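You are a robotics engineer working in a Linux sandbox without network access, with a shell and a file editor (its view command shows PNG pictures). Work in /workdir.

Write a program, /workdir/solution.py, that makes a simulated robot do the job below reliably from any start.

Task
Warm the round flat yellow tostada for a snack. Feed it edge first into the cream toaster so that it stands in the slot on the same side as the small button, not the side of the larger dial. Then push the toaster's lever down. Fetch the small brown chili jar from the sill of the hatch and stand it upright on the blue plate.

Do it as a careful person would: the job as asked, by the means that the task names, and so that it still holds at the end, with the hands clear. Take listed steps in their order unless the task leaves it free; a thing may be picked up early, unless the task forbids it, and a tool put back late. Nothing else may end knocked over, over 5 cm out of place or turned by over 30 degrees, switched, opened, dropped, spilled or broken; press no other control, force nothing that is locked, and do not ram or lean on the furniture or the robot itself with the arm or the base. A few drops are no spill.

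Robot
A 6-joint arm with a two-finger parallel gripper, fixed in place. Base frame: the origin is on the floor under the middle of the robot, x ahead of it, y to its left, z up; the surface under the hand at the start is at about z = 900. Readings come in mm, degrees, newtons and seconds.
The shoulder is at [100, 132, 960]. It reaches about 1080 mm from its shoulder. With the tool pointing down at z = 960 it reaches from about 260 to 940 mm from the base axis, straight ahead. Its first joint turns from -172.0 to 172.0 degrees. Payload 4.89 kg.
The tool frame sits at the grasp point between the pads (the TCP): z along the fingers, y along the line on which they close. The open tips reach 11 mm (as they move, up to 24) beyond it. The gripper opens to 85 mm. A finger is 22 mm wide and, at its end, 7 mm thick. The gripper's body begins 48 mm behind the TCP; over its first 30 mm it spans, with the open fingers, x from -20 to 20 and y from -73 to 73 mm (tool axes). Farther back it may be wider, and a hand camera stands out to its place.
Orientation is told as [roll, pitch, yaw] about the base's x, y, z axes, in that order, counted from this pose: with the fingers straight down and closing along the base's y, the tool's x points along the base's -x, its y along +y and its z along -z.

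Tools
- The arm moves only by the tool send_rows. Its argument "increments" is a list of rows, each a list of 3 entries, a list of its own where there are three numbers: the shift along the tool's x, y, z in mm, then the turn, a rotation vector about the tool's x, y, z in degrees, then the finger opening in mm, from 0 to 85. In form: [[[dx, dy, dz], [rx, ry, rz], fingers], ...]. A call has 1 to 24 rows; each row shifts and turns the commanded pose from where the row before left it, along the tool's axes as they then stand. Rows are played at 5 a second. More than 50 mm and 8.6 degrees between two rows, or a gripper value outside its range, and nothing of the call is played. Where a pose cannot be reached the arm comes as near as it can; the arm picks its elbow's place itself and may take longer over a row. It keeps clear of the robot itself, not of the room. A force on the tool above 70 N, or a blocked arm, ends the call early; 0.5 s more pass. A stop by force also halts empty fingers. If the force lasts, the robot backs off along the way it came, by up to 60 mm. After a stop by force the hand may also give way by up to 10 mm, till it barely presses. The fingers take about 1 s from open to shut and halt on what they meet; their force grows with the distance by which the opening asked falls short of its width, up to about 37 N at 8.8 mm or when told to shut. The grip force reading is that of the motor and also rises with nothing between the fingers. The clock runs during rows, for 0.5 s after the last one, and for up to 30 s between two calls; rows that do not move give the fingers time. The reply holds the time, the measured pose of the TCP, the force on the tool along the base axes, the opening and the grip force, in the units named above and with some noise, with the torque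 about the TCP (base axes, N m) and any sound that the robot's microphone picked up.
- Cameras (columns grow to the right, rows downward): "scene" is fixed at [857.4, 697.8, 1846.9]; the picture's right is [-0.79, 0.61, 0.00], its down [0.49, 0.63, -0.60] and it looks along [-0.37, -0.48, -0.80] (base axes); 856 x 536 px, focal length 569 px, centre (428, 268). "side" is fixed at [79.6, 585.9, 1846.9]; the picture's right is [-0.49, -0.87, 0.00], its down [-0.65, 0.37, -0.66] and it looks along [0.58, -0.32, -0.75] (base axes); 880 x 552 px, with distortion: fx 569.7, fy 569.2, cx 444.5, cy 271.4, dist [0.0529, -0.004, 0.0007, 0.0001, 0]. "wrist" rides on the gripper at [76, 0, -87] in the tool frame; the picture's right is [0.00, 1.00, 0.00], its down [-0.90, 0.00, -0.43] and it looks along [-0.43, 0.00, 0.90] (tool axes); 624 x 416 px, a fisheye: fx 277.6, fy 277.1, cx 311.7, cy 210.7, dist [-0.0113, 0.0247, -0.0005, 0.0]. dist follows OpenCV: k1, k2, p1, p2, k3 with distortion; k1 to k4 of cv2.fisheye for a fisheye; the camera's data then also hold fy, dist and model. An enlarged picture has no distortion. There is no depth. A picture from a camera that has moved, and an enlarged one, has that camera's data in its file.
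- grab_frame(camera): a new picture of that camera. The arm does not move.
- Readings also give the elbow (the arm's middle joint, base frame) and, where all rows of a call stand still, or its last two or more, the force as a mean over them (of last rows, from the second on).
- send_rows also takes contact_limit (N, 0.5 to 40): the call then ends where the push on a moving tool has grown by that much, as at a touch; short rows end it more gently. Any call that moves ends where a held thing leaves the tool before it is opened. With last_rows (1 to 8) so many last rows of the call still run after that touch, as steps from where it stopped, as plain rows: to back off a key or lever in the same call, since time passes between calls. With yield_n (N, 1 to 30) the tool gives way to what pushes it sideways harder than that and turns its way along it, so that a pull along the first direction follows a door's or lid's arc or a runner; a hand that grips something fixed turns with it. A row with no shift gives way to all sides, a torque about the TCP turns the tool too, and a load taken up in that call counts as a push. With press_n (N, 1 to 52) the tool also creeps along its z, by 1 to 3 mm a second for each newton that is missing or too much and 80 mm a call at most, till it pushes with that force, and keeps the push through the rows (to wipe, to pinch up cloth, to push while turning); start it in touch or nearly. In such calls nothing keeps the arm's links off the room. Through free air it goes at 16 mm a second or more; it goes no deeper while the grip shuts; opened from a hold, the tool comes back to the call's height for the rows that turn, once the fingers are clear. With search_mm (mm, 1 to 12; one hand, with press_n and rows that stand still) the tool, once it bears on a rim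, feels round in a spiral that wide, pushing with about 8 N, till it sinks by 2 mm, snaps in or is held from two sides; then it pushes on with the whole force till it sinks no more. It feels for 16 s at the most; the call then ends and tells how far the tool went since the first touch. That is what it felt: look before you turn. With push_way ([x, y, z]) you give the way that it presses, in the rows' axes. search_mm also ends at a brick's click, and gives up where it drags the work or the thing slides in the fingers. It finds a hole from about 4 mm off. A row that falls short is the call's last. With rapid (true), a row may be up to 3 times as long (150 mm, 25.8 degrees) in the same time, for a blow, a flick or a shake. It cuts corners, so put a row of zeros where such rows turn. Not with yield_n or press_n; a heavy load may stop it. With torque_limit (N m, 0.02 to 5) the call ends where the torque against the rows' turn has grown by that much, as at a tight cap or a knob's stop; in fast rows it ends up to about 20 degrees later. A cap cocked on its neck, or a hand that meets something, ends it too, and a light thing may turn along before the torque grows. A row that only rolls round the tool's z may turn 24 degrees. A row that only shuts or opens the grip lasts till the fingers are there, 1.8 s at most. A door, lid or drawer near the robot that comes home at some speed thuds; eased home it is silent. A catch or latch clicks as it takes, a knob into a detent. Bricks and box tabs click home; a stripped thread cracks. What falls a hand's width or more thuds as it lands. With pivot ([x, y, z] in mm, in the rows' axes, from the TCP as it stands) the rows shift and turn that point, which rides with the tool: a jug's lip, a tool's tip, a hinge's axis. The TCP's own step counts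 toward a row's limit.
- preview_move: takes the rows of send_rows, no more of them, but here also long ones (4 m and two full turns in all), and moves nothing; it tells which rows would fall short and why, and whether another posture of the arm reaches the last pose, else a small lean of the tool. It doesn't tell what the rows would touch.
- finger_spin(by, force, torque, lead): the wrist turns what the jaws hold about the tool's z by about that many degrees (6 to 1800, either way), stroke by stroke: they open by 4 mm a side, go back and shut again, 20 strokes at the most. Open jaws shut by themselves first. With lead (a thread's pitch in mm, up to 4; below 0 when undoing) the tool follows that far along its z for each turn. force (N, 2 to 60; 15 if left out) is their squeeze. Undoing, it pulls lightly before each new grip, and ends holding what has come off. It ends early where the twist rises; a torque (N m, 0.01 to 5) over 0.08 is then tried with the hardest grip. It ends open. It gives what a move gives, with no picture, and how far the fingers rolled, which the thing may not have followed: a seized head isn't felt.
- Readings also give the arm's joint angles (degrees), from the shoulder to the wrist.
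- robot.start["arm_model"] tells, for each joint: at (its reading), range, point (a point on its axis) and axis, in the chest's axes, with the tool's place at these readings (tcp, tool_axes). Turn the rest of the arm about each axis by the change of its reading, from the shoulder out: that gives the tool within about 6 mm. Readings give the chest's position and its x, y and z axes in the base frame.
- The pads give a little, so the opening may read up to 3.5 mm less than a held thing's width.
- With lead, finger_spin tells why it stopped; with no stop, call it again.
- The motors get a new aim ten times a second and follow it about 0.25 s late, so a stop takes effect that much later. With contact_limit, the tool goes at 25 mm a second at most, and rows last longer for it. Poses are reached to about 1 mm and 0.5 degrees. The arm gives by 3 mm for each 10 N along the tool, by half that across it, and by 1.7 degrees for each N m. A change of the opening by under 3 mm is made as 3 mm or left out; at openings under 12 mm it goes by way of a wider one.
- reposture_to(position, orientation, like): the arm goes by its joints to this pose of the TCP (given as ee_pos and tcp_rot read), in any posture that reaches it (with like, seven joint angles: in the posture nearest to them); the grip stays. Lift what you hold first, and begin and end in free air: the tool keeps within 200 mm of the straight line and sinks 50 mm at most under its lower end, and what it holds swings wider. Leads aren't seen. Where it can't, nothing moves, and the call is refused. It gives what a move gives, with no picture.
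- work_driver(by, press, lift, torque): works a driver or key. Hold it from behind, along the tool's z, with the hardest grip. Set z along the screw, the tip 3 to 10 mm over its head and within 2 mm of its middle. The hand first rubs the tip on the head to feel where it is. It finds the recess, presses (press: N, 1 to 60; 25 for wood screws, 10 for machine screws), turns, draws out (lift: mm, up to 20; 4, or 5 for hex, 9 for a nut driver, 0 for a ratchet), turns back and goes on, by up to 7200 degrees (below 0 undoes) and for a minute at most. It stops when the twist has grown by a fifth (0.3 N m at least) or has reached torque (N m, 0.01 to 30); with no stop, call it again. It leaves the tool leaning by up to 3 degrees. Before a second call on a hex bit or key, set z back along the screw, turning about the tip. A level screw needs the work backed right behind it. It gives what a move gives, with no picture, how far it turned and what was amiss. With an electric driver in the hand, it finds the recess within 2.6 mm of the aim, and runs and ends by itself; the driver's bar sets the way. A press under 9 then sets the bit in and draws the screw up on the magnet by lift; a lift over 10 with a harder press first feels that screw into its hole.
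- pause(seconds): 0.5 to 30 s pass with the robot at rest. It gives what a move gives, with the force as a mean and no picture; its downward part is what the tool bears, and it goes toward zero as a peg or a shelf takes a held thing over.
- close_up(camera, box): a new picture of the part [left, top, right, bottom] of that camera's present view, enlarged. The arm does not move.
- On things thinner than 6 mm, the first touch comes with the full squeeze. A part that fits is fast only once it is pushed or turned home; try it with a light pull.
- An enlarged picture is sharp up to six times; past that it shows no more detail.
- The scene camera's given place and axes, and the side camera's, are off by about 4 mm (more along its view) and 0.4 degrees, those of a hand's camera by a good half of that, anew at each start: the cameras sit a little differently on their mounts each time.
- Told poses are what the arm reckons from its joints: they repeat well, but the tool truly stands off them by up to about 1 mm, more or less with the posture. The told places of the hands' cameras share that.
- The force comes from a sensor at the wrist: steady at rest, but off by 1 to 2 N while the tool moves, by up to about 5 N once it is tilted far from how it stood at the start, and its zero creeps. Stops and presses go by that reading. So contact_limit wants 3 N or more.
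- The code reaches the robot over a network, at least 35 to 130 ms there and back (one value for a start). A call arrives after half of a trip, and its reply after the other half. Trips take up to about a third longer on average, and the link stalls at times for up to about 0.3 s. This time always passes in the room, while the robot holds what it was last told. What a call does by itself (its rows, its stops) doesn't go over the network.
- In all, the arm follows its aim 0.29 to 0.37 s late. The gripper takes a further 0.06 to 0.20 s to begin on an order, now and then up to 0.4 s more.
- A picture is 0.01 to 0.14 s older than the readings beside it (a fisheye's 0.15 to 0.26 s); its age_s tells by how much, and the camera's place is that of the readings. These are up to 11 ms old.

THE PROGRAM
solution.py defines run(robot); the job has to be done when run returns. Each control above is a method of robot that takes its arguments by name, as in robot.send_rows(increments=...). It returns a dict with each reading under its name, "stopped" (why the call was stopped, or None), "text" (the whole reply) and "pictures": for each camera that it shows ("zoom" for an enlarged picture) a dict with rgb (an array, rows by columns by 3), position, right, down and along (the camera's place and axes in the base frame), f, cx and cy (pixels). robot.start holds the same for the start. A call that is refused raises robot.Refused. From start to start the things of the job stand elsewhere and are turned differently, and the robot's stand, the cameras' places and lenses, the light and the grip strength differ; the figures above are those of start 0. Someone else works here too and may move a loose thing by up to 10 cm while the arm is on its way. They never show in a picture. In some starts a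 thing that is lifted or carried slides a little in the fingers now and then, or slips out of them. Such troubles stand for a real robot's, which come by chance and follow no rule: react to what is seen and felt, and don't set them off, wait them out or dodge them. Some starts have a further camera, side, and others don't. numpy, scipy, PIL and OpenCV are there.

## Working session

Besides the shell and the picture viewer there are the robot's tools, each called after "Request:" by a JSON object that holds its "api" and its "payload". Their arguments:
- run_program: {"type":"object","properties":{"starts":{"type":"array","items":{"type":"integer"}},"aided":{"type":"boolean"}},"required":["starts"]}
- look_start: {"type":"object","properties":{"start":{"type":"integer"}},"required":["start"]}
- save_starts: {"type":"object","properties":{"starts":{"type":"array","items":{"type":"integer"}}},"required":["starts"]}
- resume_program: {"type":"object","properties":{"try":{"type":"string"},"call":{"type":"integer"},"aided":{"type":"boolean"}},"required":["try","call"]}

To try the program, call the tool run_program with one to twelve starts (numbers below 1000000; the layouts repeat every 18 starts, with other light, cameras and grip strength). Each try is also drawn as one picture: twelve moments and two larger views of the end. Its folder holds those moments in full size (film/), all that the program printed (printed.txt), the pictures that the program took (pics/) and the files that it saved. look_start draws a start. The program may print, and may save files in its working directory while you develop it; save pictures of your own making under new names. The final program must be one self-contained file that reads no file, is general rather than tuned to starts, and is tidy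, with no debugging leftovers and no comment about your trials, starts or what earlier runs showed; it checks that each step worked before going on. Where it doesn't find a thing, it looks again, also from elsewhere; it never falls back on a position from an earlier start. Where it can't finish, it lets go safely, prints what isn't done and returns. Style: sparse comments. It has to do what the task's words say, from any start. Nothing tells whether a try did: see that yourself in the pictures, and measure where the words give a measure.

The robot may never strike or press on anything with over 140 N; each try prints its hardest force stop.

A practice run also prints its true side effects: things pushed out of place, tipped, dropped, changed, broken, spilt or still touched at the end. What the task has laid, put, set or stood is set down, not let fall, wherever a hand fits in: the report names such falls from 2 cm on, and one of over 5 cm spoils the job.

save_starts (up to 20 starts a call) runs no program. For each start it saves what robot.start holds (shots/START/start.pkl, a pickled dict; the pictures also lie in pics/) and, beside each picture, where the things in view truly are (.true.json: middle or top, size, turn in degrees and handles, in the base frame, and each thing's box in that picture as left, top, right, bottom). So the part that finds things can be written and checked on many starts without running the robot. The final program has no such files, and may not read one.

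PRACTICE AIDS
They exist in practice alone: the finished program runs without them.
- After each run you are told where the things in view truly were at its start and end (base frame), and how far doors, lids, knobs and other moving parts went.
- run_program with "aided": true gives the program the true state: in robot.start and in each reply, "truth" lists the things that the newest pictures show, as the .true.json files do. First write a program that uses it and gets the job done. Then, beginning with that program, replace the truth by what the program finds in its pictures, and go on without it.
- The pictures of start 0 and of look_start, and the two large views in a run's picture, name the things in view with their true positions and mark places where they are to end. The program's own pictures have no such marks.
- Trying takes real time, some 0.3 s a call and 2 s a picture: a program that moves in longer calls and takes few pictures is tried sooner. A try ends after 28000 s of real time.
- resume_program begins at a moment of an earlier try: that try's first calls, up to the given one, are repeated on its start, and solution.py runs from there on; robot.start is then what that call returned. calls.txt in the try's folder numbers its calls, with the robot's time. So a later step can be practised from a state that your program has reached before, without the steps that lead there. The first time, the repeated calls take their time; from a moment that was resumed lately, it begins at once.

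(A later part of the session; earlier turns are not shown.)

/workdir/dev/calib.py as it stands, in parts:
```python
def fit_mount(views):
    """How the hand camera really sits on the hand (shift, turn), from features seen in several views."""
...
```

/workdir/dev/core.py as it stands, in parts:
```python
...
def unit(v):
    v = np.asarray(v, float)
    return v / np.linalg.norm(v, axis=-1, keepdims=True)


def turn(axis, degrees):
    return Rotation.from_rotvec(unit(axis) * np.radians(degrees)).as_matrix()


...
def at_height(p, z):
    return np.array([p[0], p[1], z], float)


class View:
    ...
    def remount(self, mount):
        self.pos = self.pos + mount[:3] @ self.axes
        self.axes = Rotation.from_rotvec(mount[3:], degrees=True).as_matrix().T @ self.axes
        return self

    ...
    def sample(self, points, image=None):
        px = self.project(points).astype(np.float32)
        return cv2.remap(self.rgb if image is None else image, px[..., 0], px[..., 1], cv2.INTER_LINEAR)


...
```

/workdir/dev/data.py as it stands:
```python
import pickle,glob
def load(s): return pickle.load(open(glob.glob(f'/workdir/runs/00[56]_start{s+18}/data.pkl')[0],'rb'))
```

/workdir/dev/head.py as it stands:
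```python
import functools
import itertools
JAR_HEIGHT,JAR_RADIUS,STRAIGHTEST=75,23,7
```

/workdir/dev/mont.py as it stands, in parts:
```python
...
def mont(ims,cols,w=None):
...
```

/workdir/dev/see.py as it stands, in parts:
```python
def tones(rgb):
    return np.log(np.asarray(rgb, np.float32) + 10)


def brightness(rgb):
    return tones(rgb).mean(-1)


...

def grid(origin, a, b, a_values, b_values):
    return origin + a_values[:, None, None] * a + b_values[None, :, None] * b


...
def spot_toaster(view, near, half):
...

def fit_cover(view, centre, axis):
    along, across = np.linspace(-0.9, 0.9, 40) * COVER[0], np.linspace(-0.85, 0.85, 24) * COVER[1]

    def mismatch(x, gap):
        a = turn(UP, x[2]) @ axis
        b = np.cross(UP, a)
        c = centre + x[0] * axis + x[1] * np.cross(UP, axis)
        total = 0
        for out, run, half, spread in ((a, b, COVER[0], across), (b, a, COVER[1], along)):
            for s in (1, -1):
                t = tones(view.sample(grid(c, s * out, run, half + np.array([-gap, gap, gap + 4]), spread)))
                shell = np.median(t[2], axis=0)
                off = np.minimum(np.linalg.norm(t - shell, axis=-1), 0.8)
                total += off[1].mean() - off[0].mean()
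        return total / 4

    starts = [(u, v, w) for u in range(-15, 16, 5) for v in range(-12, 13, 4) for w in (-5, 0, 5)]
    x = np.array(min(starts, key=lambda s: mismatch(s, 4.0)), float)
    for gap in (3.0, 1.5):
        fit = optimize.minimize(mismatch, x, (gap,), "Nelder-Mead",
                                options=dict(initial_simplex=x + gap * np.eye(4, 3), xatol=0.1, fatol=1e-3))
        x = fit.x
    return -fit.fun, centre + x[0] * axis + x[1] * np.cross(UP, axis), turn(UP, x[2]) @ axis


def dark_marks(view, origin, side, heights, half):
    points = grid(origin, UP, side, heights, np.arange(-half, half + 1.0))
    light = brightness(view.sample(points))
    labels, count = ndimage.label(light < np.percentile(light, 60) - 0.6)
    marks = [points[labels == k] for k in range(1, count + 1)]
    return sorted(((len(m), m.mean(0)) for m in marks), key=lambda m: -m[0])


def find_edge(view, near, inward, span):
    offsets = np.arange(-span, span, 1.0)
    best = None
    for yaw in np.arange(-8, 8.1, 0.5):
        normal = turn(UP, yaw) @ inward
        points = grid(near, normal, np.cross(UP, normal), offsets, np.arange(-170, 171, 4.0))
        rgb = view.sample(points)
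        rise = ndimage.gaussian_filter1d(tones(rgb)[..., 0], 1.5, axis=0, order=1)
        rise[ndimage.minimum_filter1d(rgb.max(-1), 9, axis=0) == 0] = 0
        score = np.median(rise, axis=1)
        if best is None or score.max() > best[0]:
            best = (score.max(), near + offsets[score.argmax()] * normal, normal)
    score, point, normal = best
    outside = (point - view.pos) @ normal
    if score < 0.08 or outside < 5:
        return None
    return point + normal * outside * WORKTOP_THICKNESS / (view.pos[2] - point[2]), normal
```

View /workdir/dev/t.png

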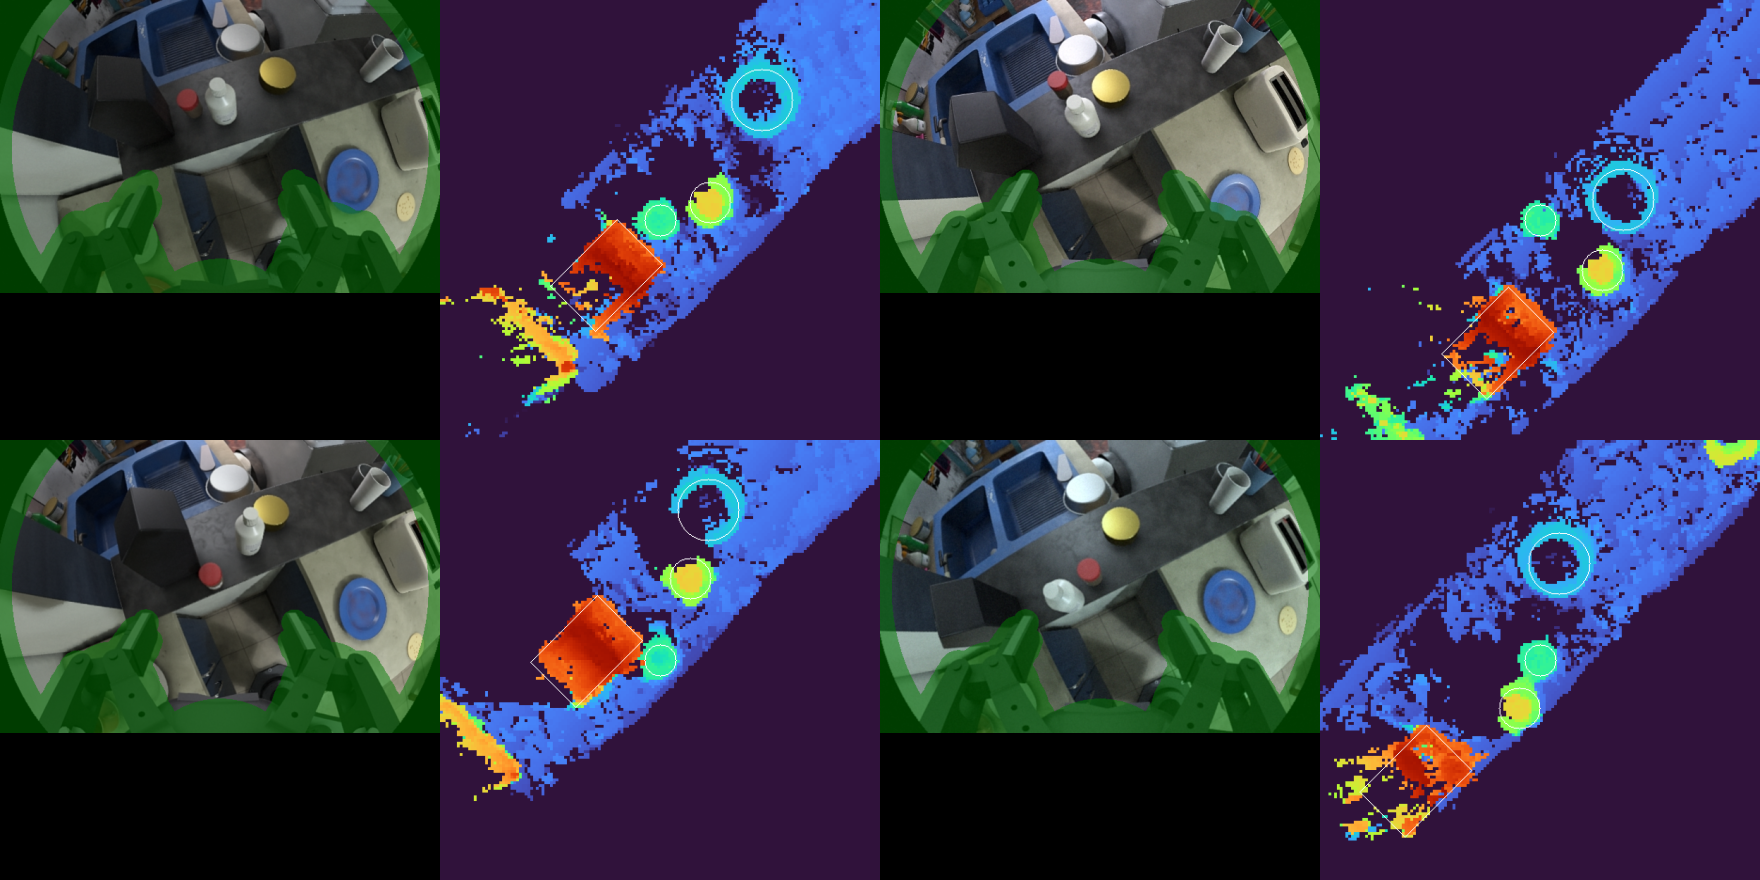

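```bash
cd /workdir; cat > /tmp/mk.py <<'E'
import sys,time,pickle,os; sys.path.insert(0,'/workdir/dev')
from data import load
exec(''.join(open(f'/workdir/dev/{n}.py').read() for n in ('head','core','aim','see','calib')))
M=[]
for s in range(18):
    D=load(s)
    M.append(fit_mount([View(D['start']['pictures']['wrist'])]+[View(D[n]) for n in ('s1','s2','top','front','edge','sill','st1')]))
np.save('/workdir/dev/mounts.npy',M)
E
python /tmp/mk.py
cat > /tmp/e.py <<'E'
import sys,time,pickle,os; sys.path.insert(0,'/workdir/dev')
from data import load; from mont import mont
exec(''.join(open(f'/workdir/dev/{n}.py').read() for n in ('head','core','aim','see','truesdf')))
M=np.load('/workdir/dev/mounts.npy'); ims=[]
for s in (0,3,5,8,11,16):
    D=load(s);T=D['T'];L=at_height(T['toaster lever']['handles'][0],0)
    v=View(D['top']).remount(M[s]); ims.append(v.sample(grid(L+W(148.5,0,1090),-U,-V,np.arange(-130,170,.6),np.arange(-80,80,.6)))[...,::-1])
for s in (0,3,5,8,11,16):
    D=load(s);T=D['T'];L=at_height(T['toaster lever']['handles'][0],0)
    v=View(D['front']).remount(M[s]); ims.append(v.sample(grid(L+W(15,0,1000),-UP,-V,np.arange(-150,150,.6),np.arange(-80,80,.6)))[...,::-1])
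cv2.imwrite('/workdir/dev/t.png',mont(ims,6))
E
python /tmp/e.py
```

```text
(no output)
```

View /workdir/dev/t.png

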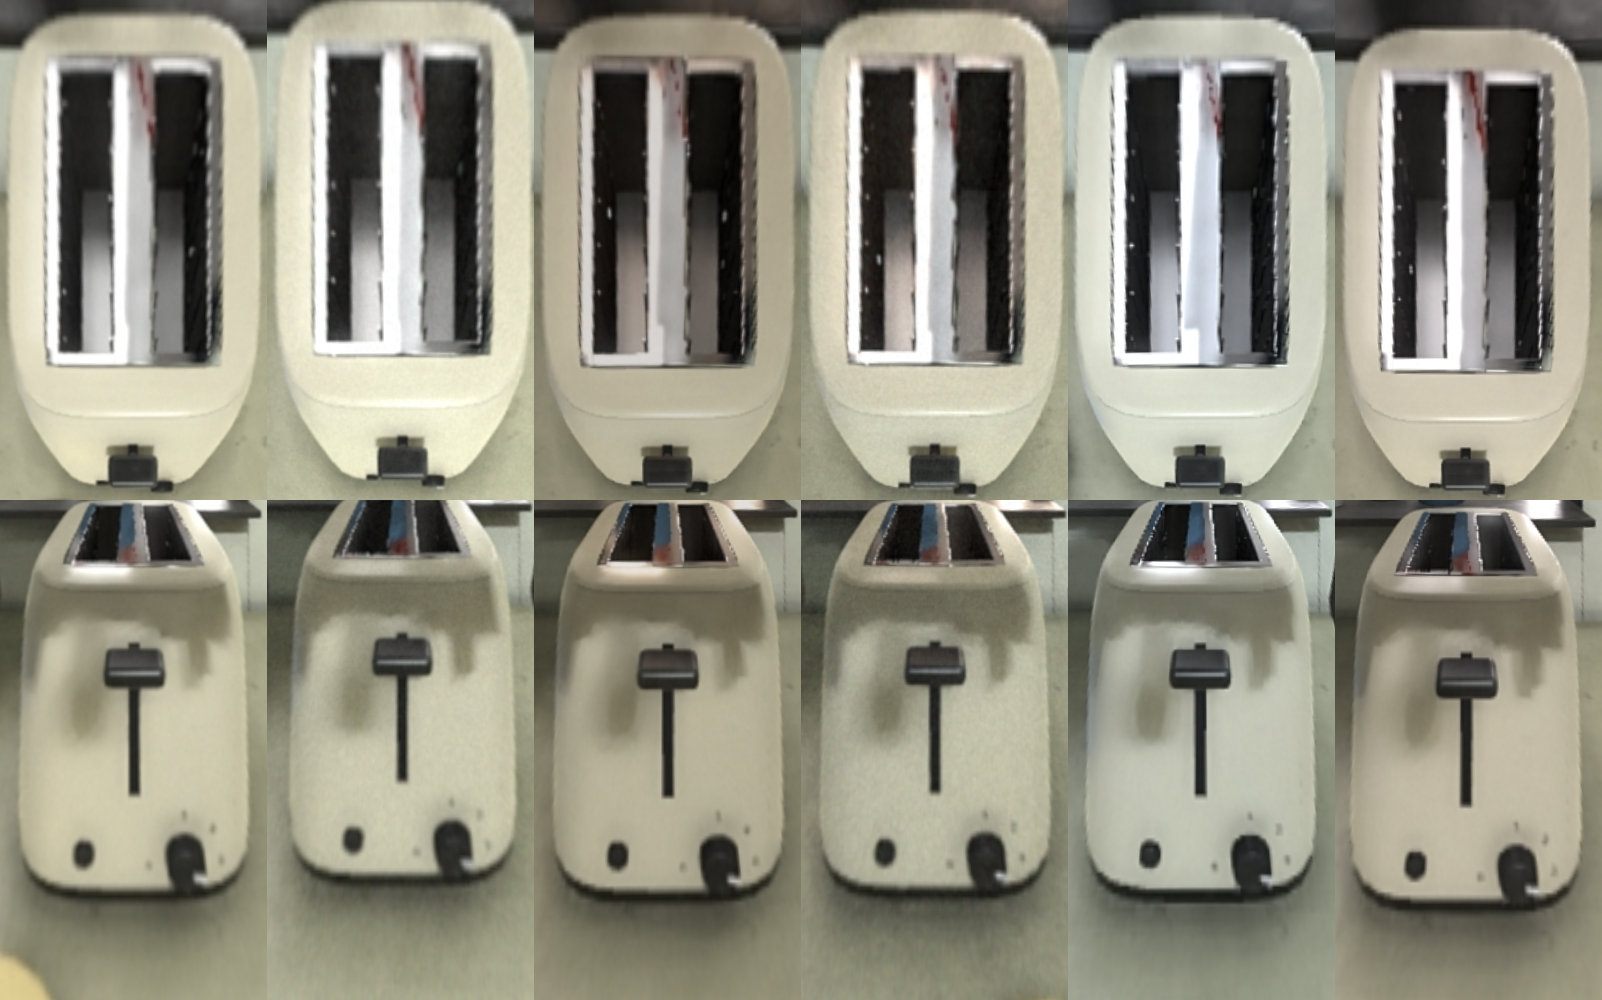

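```bash
cd /workdir; python - <<'E'
s=open('/workdir/dev/see.py').read()
i=s.index('def fit_cover'); j=s.index('def find_edge')
s=s[:i]+'''def fit_cover(view, centre, axis):
    """Fits the outline of the toaster's metal cover and of its two slots."""
    side = np.cross(UP, axis)
    tone = view.sample(grid(centre, axis, side, np.arange(-140.0, 141), np.arange(-100.0, 101)), tones(view.rgb))
    along, across = np.linspace(-75, 75, 30), np.linspace(-45, 45, 30)
    long_lines = np.array([(a, s * b) for s in (1, -1) for b in (COVER[1], SLOT_OFFSET + 13, SLOT_OFFSET - 13) for a in along])
    short_lines = np.array([(s * a, b) for s in (1, -1) for a in (COVER[0], COVER[0] - 9) for b in across])
    shell = np.array([(a, s * (COVER[1] + 6)) for s in (1, -1) for a in along] + [(s * (COVER[0] + 7), b) for s in (1, -1) for b in across])

    def mismatch(x, slopes):
        def mean(image, points):
            return ndimage.map_coordinates(image, (points @ turn(UP, x[2])[:2, :2].T + x[:2] + [140, 100]).T, order=1).mean()
        return mean(np.maximum(*slopes), shell) - mean(slopes[0], short_lines) / 2 - mean(slopes[1], long_lines)

    x = None
    for blur in (2.5, 1.2):
        slopes = [np.tanh(4 * blur * np.linalg.norm(ndimage.gaussian_filter(tone, (blur, blur, 0), order), axis=2))
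                  for order in ((1, 0, 0), (0, 1, 0))]
        if x is None:
            x = min(itertools.product(range(-24, 25, 4), range(-18, 19, 3), range(-8, 9, 2)), key=lambda x: mismatch(np.array(x), slopes))
        fit = optimize.minimize(mismatch, x, (slopes,), "Nelder-Mead", options=dict(initial_simplex=x + blur * np.eye(4, 3), xatol=0.1, fatol=1e-3))
        x = fit.x
    return -fit.fun, centre + x[0] * axis + x[1] * side, turn(UP, x[2]) @ axis


def dark_mark(view, face, side, across, heights):
    """The radius and middle of the widest dark spot in a part of an upright face."""
    points = grid(at_height(face, COUNTER), UP, side, np.arange(0.0, 190), np.arange(-60.0, 61))
    light = brightness(view.sample(points))
    depth = ndimage.distance_transform_edt(light < np.percentile(light, 60) - 0.8)
    part = np.s_[heights[0]:heights[1], across[0] + 60:across[1] + 60]
    return depth[part].max(), points[part][depth[part] >= depth[part].max() - 1].mean(0)


'''+s[j:]
open('/workdir/dev/see.py','w').write(s)
E
echo "COUNTER=900.0" >> dev/head.py
cat > /tmp/e.py <<'E'
import sys,time,pickle,os; sys.path.insert(0,'/workdir/dev')
from data import load; from mont import mont
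exec(''.join(open(f'/workdir/dev/{n}.py').read() for n in ('head','core','aim','see','truesdf')))
M=np.load('/workdir/dev/mounts.npy'); ims=[]
def e(p,t): return '%4.1f,%4.1f'%((p-t)@U,(p-t)@V)
for s in range(18):
    D=load(s);T=D['T'];L=at_height(T['toaster lever']['handles'][0],0); C=L+W(148.5,0,1090); o=[]
    for v in (View(D['start']['pictures']['scene']),View(D['s1']).remount(M[s]),View(D['s2']).remount(M[s])):
        sc,c,a=spot_toaster(v,np.array([600,0,1090.]),600); a=a*np.sign(a@U); o.append('%.1f %s %2.0f |'%(sc,e(c,C),np.degrees(np.arctan2(a[1],a[0]))))
    t=time.time();sc,c,a=fit_cover(View(D['top']).remount(M[s]),c,a); o.append('%.2f %s %.1f |'%(sc,e(c,C),np.degrees(np.arctan2(a[1],a[0]))))
    v=View(D['front']).remount(M[s]); side=np.cross(UP,a)
    for ac,h in (((15,50),(22,60)),((-50,-15),(22,60)),((-20,20),(55,180))):
        r,p=dark_mark(v,c-133*a,side,ac,h); o.append('%.1f (%.0f %.0f)'%(r,(p-L)@V,p[2]))
    print(s,*o)
E
python /tmp/e.py
```

```text
0 2.7 -1.3,-24.4 45 | 2.7 -1.3, 0.6 45 | 2.4 11.0,-0.7 40 | 0.84  3.2,-0.5 45.2 | 5.1 (30 933) 11.0 (-31 932) 6.0 (-7 1052)
1 2.7 -6.1, 5.8 45 | 2.7 -6.1, 0.8 45 | 2.6 -1.1, 0.8 45 | 0.89  1.9,-1.2 45.0 | 6.0 (31 933) 11.2 (-31 932) 7.0 (-6 1051)
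2 2.7 -0.6,-6.1 50 | 2.7 -10.8, 5.6 45 | 2.4 -0.8, 0.6 45 | 0.79 -0.8,-0.4 45.0 | 5.4 (31 933) 11.0 (-29 931) 4.2 (5 1036)
3 2.8 -1.3, 5.6 45 | 2.7  3.7,-4.4 45 | 2.3 13.7,-4.4 45 | 0.62  9.3,-4.4 45.8 | 5.4 (30 935) 11.2 (-32 933) 7.2 (0 1054)
4 2.6 -6.1,-14.2 45 | 2.7 13.9, 0.8 45 | 2.5 -1.1,-4.2 45 | 0.86  3.9,-0.2 45.1 | 6.0 (31 934) 11.2 (-31 933) 7.0 (3 1052)
5 2.8 -11.3,-4.4 45 | 2.7 -1.3, 0.6 45 | 2.4  8.7, 0.6 45 | 0.90  2.7,-1.4 45.0 | 6.0 (31 933) 11.4 (-31 931) 5.0 (-2 1047)
6 2.6  2.5, 9.5 40 | 2.5 -6.1, 0.8 45 | 2.5 -1.1, 0.8 45 | 0.81  1.8,-1.2 45.1 | 5.0 (30 933) 11.0 (-31 931) 4.2 (4 1039)
7 2.6 -6.5,-4.6 45 | 2.6 -1.5, 0.4 45 | 2.3  3.5, 0.4 45 | 0.92  2.5,-0.6 45.0 | 5.7 (31 933) 11.2 (-30 932) 7.2 (0 1052)
8 2.7 -6.3,-4.4 45 | 2.8  3.7,-4.4 45 | 2.4 11.0,-0.7 40 | 0.81  3.8,-1.4 44.9 | 5.4 (30 933) 11.0 (-31 932) 7.1 (1 1053)
9 2.5 18.7, 0.6 45 | 2.6 -6.3, 0.6 45 | 2.3  8.7, 0.6 45 | 0.92  1.7,-0.4 45.1 | 5.4 (32 933) 11.0 (-29 932) 5.0 (2 1047)
10 2.6 -11.3, 0.6 45 | 2.7 -1.3,-4.4 45 | 2.4  8.7,-4.4 45 | 0.78  3.7,-2.4 45.0 | 6.0 (30 932) 11.7 (-32 931) 4.2 (0 1035)
11 2.8 -0.8,-4.4 45 | 2.7 -5.8, 0.6 45 | 2.5 -3.2, 1.2 40 | 0.87  2.3,-0.3 44.9 | 6.0 (32 934) 11.7 (-30 933) 7.6 (-2 1052)
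12 2.6 -1.1,-1.1 50 | 2.7 -5.8, 5.6 45 | 2.4  4.2, 0.6 45 | 0.84  1.4,-1.3 45.1 | 5.8 (30 934) 11.0 (-30 932) 5.0 (-1 1040)
13 2.7 -5.8, 0.6 45 | 2.8 -10.8, 5.6 45 | 2.4  9.2, 5.6 45 | 0.83  1.1,-0.4 45.0 | 5.8 (31 933) 11.0 (-30 932) 4.2 (6 1038)
14 2.6  8.9, 0.8 45 | 2.7  8.9, 0.8 45 | 2.5 -6.1,-4.2 45 | 0.78  2.9,-2.2 45.0 | 5.8 (30 932) 11.0 (-32 931) 5.0 (5 1038)
15 2.6 -6.4,-5.9 50 | 2.6 -6.3, 0.6 45 | 2.4  3.7, 0.6 45 | 0.94  1.7,-1.5 45.0 | 5.8 (30 933) 11.0 (-31 932) 7.2 (2 1050)
16 2.5 -0.8,-4.4 45 | 2.6 -5.8, 5.6 45 | 2.4  4.2, 0.6 45 | 0.91 -2.8, 0.5 44.9 | 6.0 (32 934) 11.0 (-28 932) 5.1 (-0 1050)
17 2.7 -11.3, 5.6 45 | 2.7 -1.3,-4.4 45 | 2.3 11.0,-0.7 40 | 0.81  3.1,-2.4 45.0 | 5.8 (29 933) 11.0 (-32 932) 5.0 (2 1038)
```

```bash
cd /workdir; sed -i 's/np.percentile(light, 60) - 0.8)/np.percentile(light, 60) - 0.62)/; s/    light = brightness(view.sample(points))\n    depth/XX/' dev/see.py
python - <<'E'
s=open('/workdir/dev/see.py').read()
s=s.replace('''    light = brightness(view.sample(points))
    depth =''','''    light = tones(view.sample(points))[..., 0]
    depth =''')
s=s.replace('''def grid(origin''','''def redness(rgb):
    t = tones(rgb)
    return t[..., 0] - t[..., 1] - np.maximum(t[..., 1] - t[..., 2], 0)


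def grid(origin''')
s+='''

def red_spots(view):
    """Rays to the compact red patches of a picture, and their angular radii."""
    red = redness(cv2.GaussianBlur(view.rgb, (0, 0), 0.7)) > 0.35
    _, _, stats, middles = cv2.connectedComponentsWithStats(ndimage.binary_fill_holes(red).astype(np.uint8))
    width, height, area = stats[1:, 2:].T
    compact = (area > 40) & (area > 0.3 * np.maximum(width, height) ** 2)
    if not compact.any():
        return np.zeros((0, 3)), np.zeros(0)
    return view.rays(middles[1:][compact]), np.sqrt(area[compact] / np.pi) / view.f[0]


def crossing(origins, rays):
    across = np.eye(3) - rays[:, :, None] * rays[:, None]
    return np.linalg.solve(across.sum(0), np.einsum("nij,nj->i", across, origins))


def find_cap(views, within):
    """The middle of the jar's red cap: where most views agree on a red patch of its size above a brown body."""
    spots = [(k, view.pos, ray, size) for k, view in enumerate(views) for ray, size in zip(*red_spots(view))]
    if len(spots) < 2:
        return None
    owners, origins, rays, sizes = map(np.array, zip(*spots))
    best = (0, None)
    for pair in map(list, itertools.combinations(range(len(spots)), 2)):
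        if owners[pair[0]] == owners[pair[1]] or abs(rays[pair[0]] @ rays[pair[1]]) > np.cos(np.radians(8)):
            continue
        point = crossing(origins[pair], rays[pair])
        distance = np.sum((point - origins) * rays, 1)
        miss = np.linalg.norm(origins + distance[:, None] * rays - point, axis=1)
        agree = (miss < 2 + distance / 60) & (abs(sizes * distance / JAR_RADIUS - 0.97) < 0.2)
        if agree[pair].all() and within(point):
            point = crossing(origins[agree], rays[agree])
            score = agree.sum() + 3 * np.mean([brown_share(views[k], point) for k in owners[agree]])
            best = max(best, (score, point), key=lambda b: b[0])
    return best[1]


def brown_share(view, cap):
    sideways = unit(np.cross(UP, cap - view.pos))
    t = tones(view.sample(grid(cap, -UP, sideways, np.arange(40.0, 64, 3), np.arange(-12.0, 13, 3))))
    warm, warmer = t[..., 0] - t[..., 1], t[..., 1] - t[..., 2]
    return np.mean((warm > 0.12) & (warm < 0.7) & (warmer > 0.05))
'''
open('/workdir/dev/see.py','w').write(s)
E
python /tmp/e.py | awk -F'|' '{printf "%s;", $5}' | cut -c1-900; echo
cat > /tmp/f.py <<'E'
import sys,time,pickle,os; sys.path.insert(0,'/workdir/dev')
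from data import load; from mont import mont
exec(''.join(open(f'/workdir/dev/{n}.py').read() for n in ('head','core','aim','see','truesdf')))
M=np.load('/workdir/dev/mounts.npy'); ims=[]
def e(p,t): return 'None' if p is None else str((p-t).round(1))
for s in range(18):
    D=load(s);T=D['T'];cap=at_height(T['chili jar']['centre'],1137); o=[]
    fixed=[View(p) for n,p in D['start']['pictures'].items() if n!='wrist']
    w=lambda ns:[View(D[n]).remount(M[s]) for n in ns]
    within=lambda p:900<p[2]<1300 and np.linalg.norm(p[:2])<1150
    t=time.time()
    for vs in (fixed+w(['s1','s2','front']),fixed+w(['s1','s2','front','sill']),w(['st%d'%i for i in range(5)])):
        o.append(e(find_cap(vs,within),cap))
    vs=fixed+w(['sill','st0'])
    print(s,*o,[len(red_spots(v)[0]) for v in vs],[round(float(brown_share(v,cap)),1) for v in vs],round(time.time()-t,1))
E
python /tmp/f.py
```

```text
 5.8 (30 933) 11.7 (-31 932) 8.0 (2 1052); 6.0 (31 932) 11.7 (-30 931) 8.0 (1 1051); 6.0 (31 933) 11.4 (-29 932) 7.3 (-4 1050); 6.0 (30 935) 12.0 (-32 933) 8.0 (1 1054); 6.0 (31 934) 11.7 (-31 933) 9.5 (10 1047); 6.0 (30 933) 12.0 (-31 932) 8.1 (2 1051); 5.4 (30 933) 11.4 (-31 931) 8.0 (-1 1049); 6.0 (31 933) 11.7 (-30 932) 7.8 (2 1052); 6.0 (30 934) 12.0 (-31 932) 8.0 (1 1053); 6.0 (32 933) 11.7 (-29 932) 7.8 (4 1051); 6.0 (29 932) 12.0 (-32 931) 6.7 (11 1040); 6.0 (32 934) 12.0 (-30 933) 8.0 (2 1052); 6.0 (30 934) 11.7 (-30 932) 8.0 (1 1050); 6.1 (31 933) 12.0 (-30 932) 8.1 (0 1051); 6.0 (30 932) 11.7 (-32 930) 8.0 (-2 1051); 6.0 (30 933) 11.7 (-31 932) 8.1 (1 1050); 6.0 (32 934) 11.4 (-29 933) 8.0 (3 1050); 6.0 (29 933) 11.7 (-32 931) 8.1 (-3 1052);

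0 [-3.9 -4.8  3.5] [-3.7 -3.   3.5] [-1.9  0.4  2. ] [10, 3, 1, 2] [0.4, 0.4, 0.0, 0.0] 0.2
1 [-0.3  3.1 -2. ] [-1.5 -1.4  0.4] [-0.7 -0.7 -1. ] [2, 4, 3, 3] [0.0, 0.2, 0.6, 0.0] 0.2
2 [-4.8 -4.7 -1.7] [-3.6 -2.5 -1. ] [ 0.4  0.5 -1.6] [3, 5, 1, 2] [0.0, 0.2, 0.4, 0.0] 0.2
3 None [0.7 1.3 1.8] [-3.6 -0.9  2.2] [4, 3, 2, 3] [0.0, 0.1, 0.7, 0.4] 0.2
4 [-2.4  1.1 -1.4] [-1.7  3.6 -2.8] [-3.1  1.9  2. ] [2, 3, 2, 2] [0.0, 0.9, 0.5, 0.0] 0.2
5 [-0.  -4.3  1.4] [-0.4 -2.3  2.1] [-0.8  0.7  0.4] [3, 3, 1, 3] [0.6, 1.0, 1.0, 0.6] 0.2
6 [ 0.9  2.1 -1.3] [ 0.6  0.9 -1.4] [-0.9 -1.9  0. ] [3, 5, 3, 3] [0.0, 0.2, 0.5, 0.0] 0.2
7 None None [-1.6 -0.  -0.5] [4, 3, 3, 4] [0.0, 0.4, 0.5, 0.4] 0.2
8 [ 1.6  3.5 -3.6] [ 1.   2.5 -3.3] [-2.   0.2  2.5] [3, 2, 5, 3] [0.3, 0.5, 0.0, 0.0] 0.2
9 None [ 0.1 -0.4 -2.9] [-2.  -1.9 -0.5] [3, 2, 1, 3] [0.0, 0.3, 0.5, 0.3] 0.2
10 None [-0.4 -1.1  3.5] [-0.7 -0.9  2.4] [2, 4, 1, 3] [0.4, 1.0, 0.8, 0.5] 0.2
11 None [-0.4  0.3 -0.7] [-1.7 -1.5  1.8] [3, 5, 1, 2] [0.0, 1.0, 0.4, 0.5] 0.2
12 [ 11.6  22.5 -16.2] [ 5.1  4.8 -8.3] [-1.4 -1.9  1.2] [3, 5, 2, 2] [0.0, 0.0, 0.5, 0.6] 0.2
13 [ -2.  -13.9   8.2] [-2.8 -8.2  5.9] [ 0.1 -0.3 -1.4] [5, 5, 1, 3] [0.0, 0.4, 0.1, 0.7] 0.2
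14 None [-0.4  0.3  0.8] [0.2 0.3 0.2] [4, 4, 2, 2] [0.2, 0.5, 0.0, 0.0] 0.2
15 [-0.9 -4.7  1.1] [-0.3  0.4 -0.3] [0.5 1.1 0.3] [2, 9, 2, 3] [0.4, 0.8, 0.1, 0.0] 0.2
16 [ 2.2 -8.3  3.2] [ 1.6 -5.7  2.1] [ 2.9 -2.2 -2.4] [5, 4, 1, 3] [1.0, 0.1, 0.1, 0.7] 0.2
17 [-0.1 -6.8  2.1] [-0.4 -3.6  2.8] [-0.8  1.5  0.5] [4, 5, 1, 2] [0.1, 1.0, 0.5, 0.0] 0.2
```

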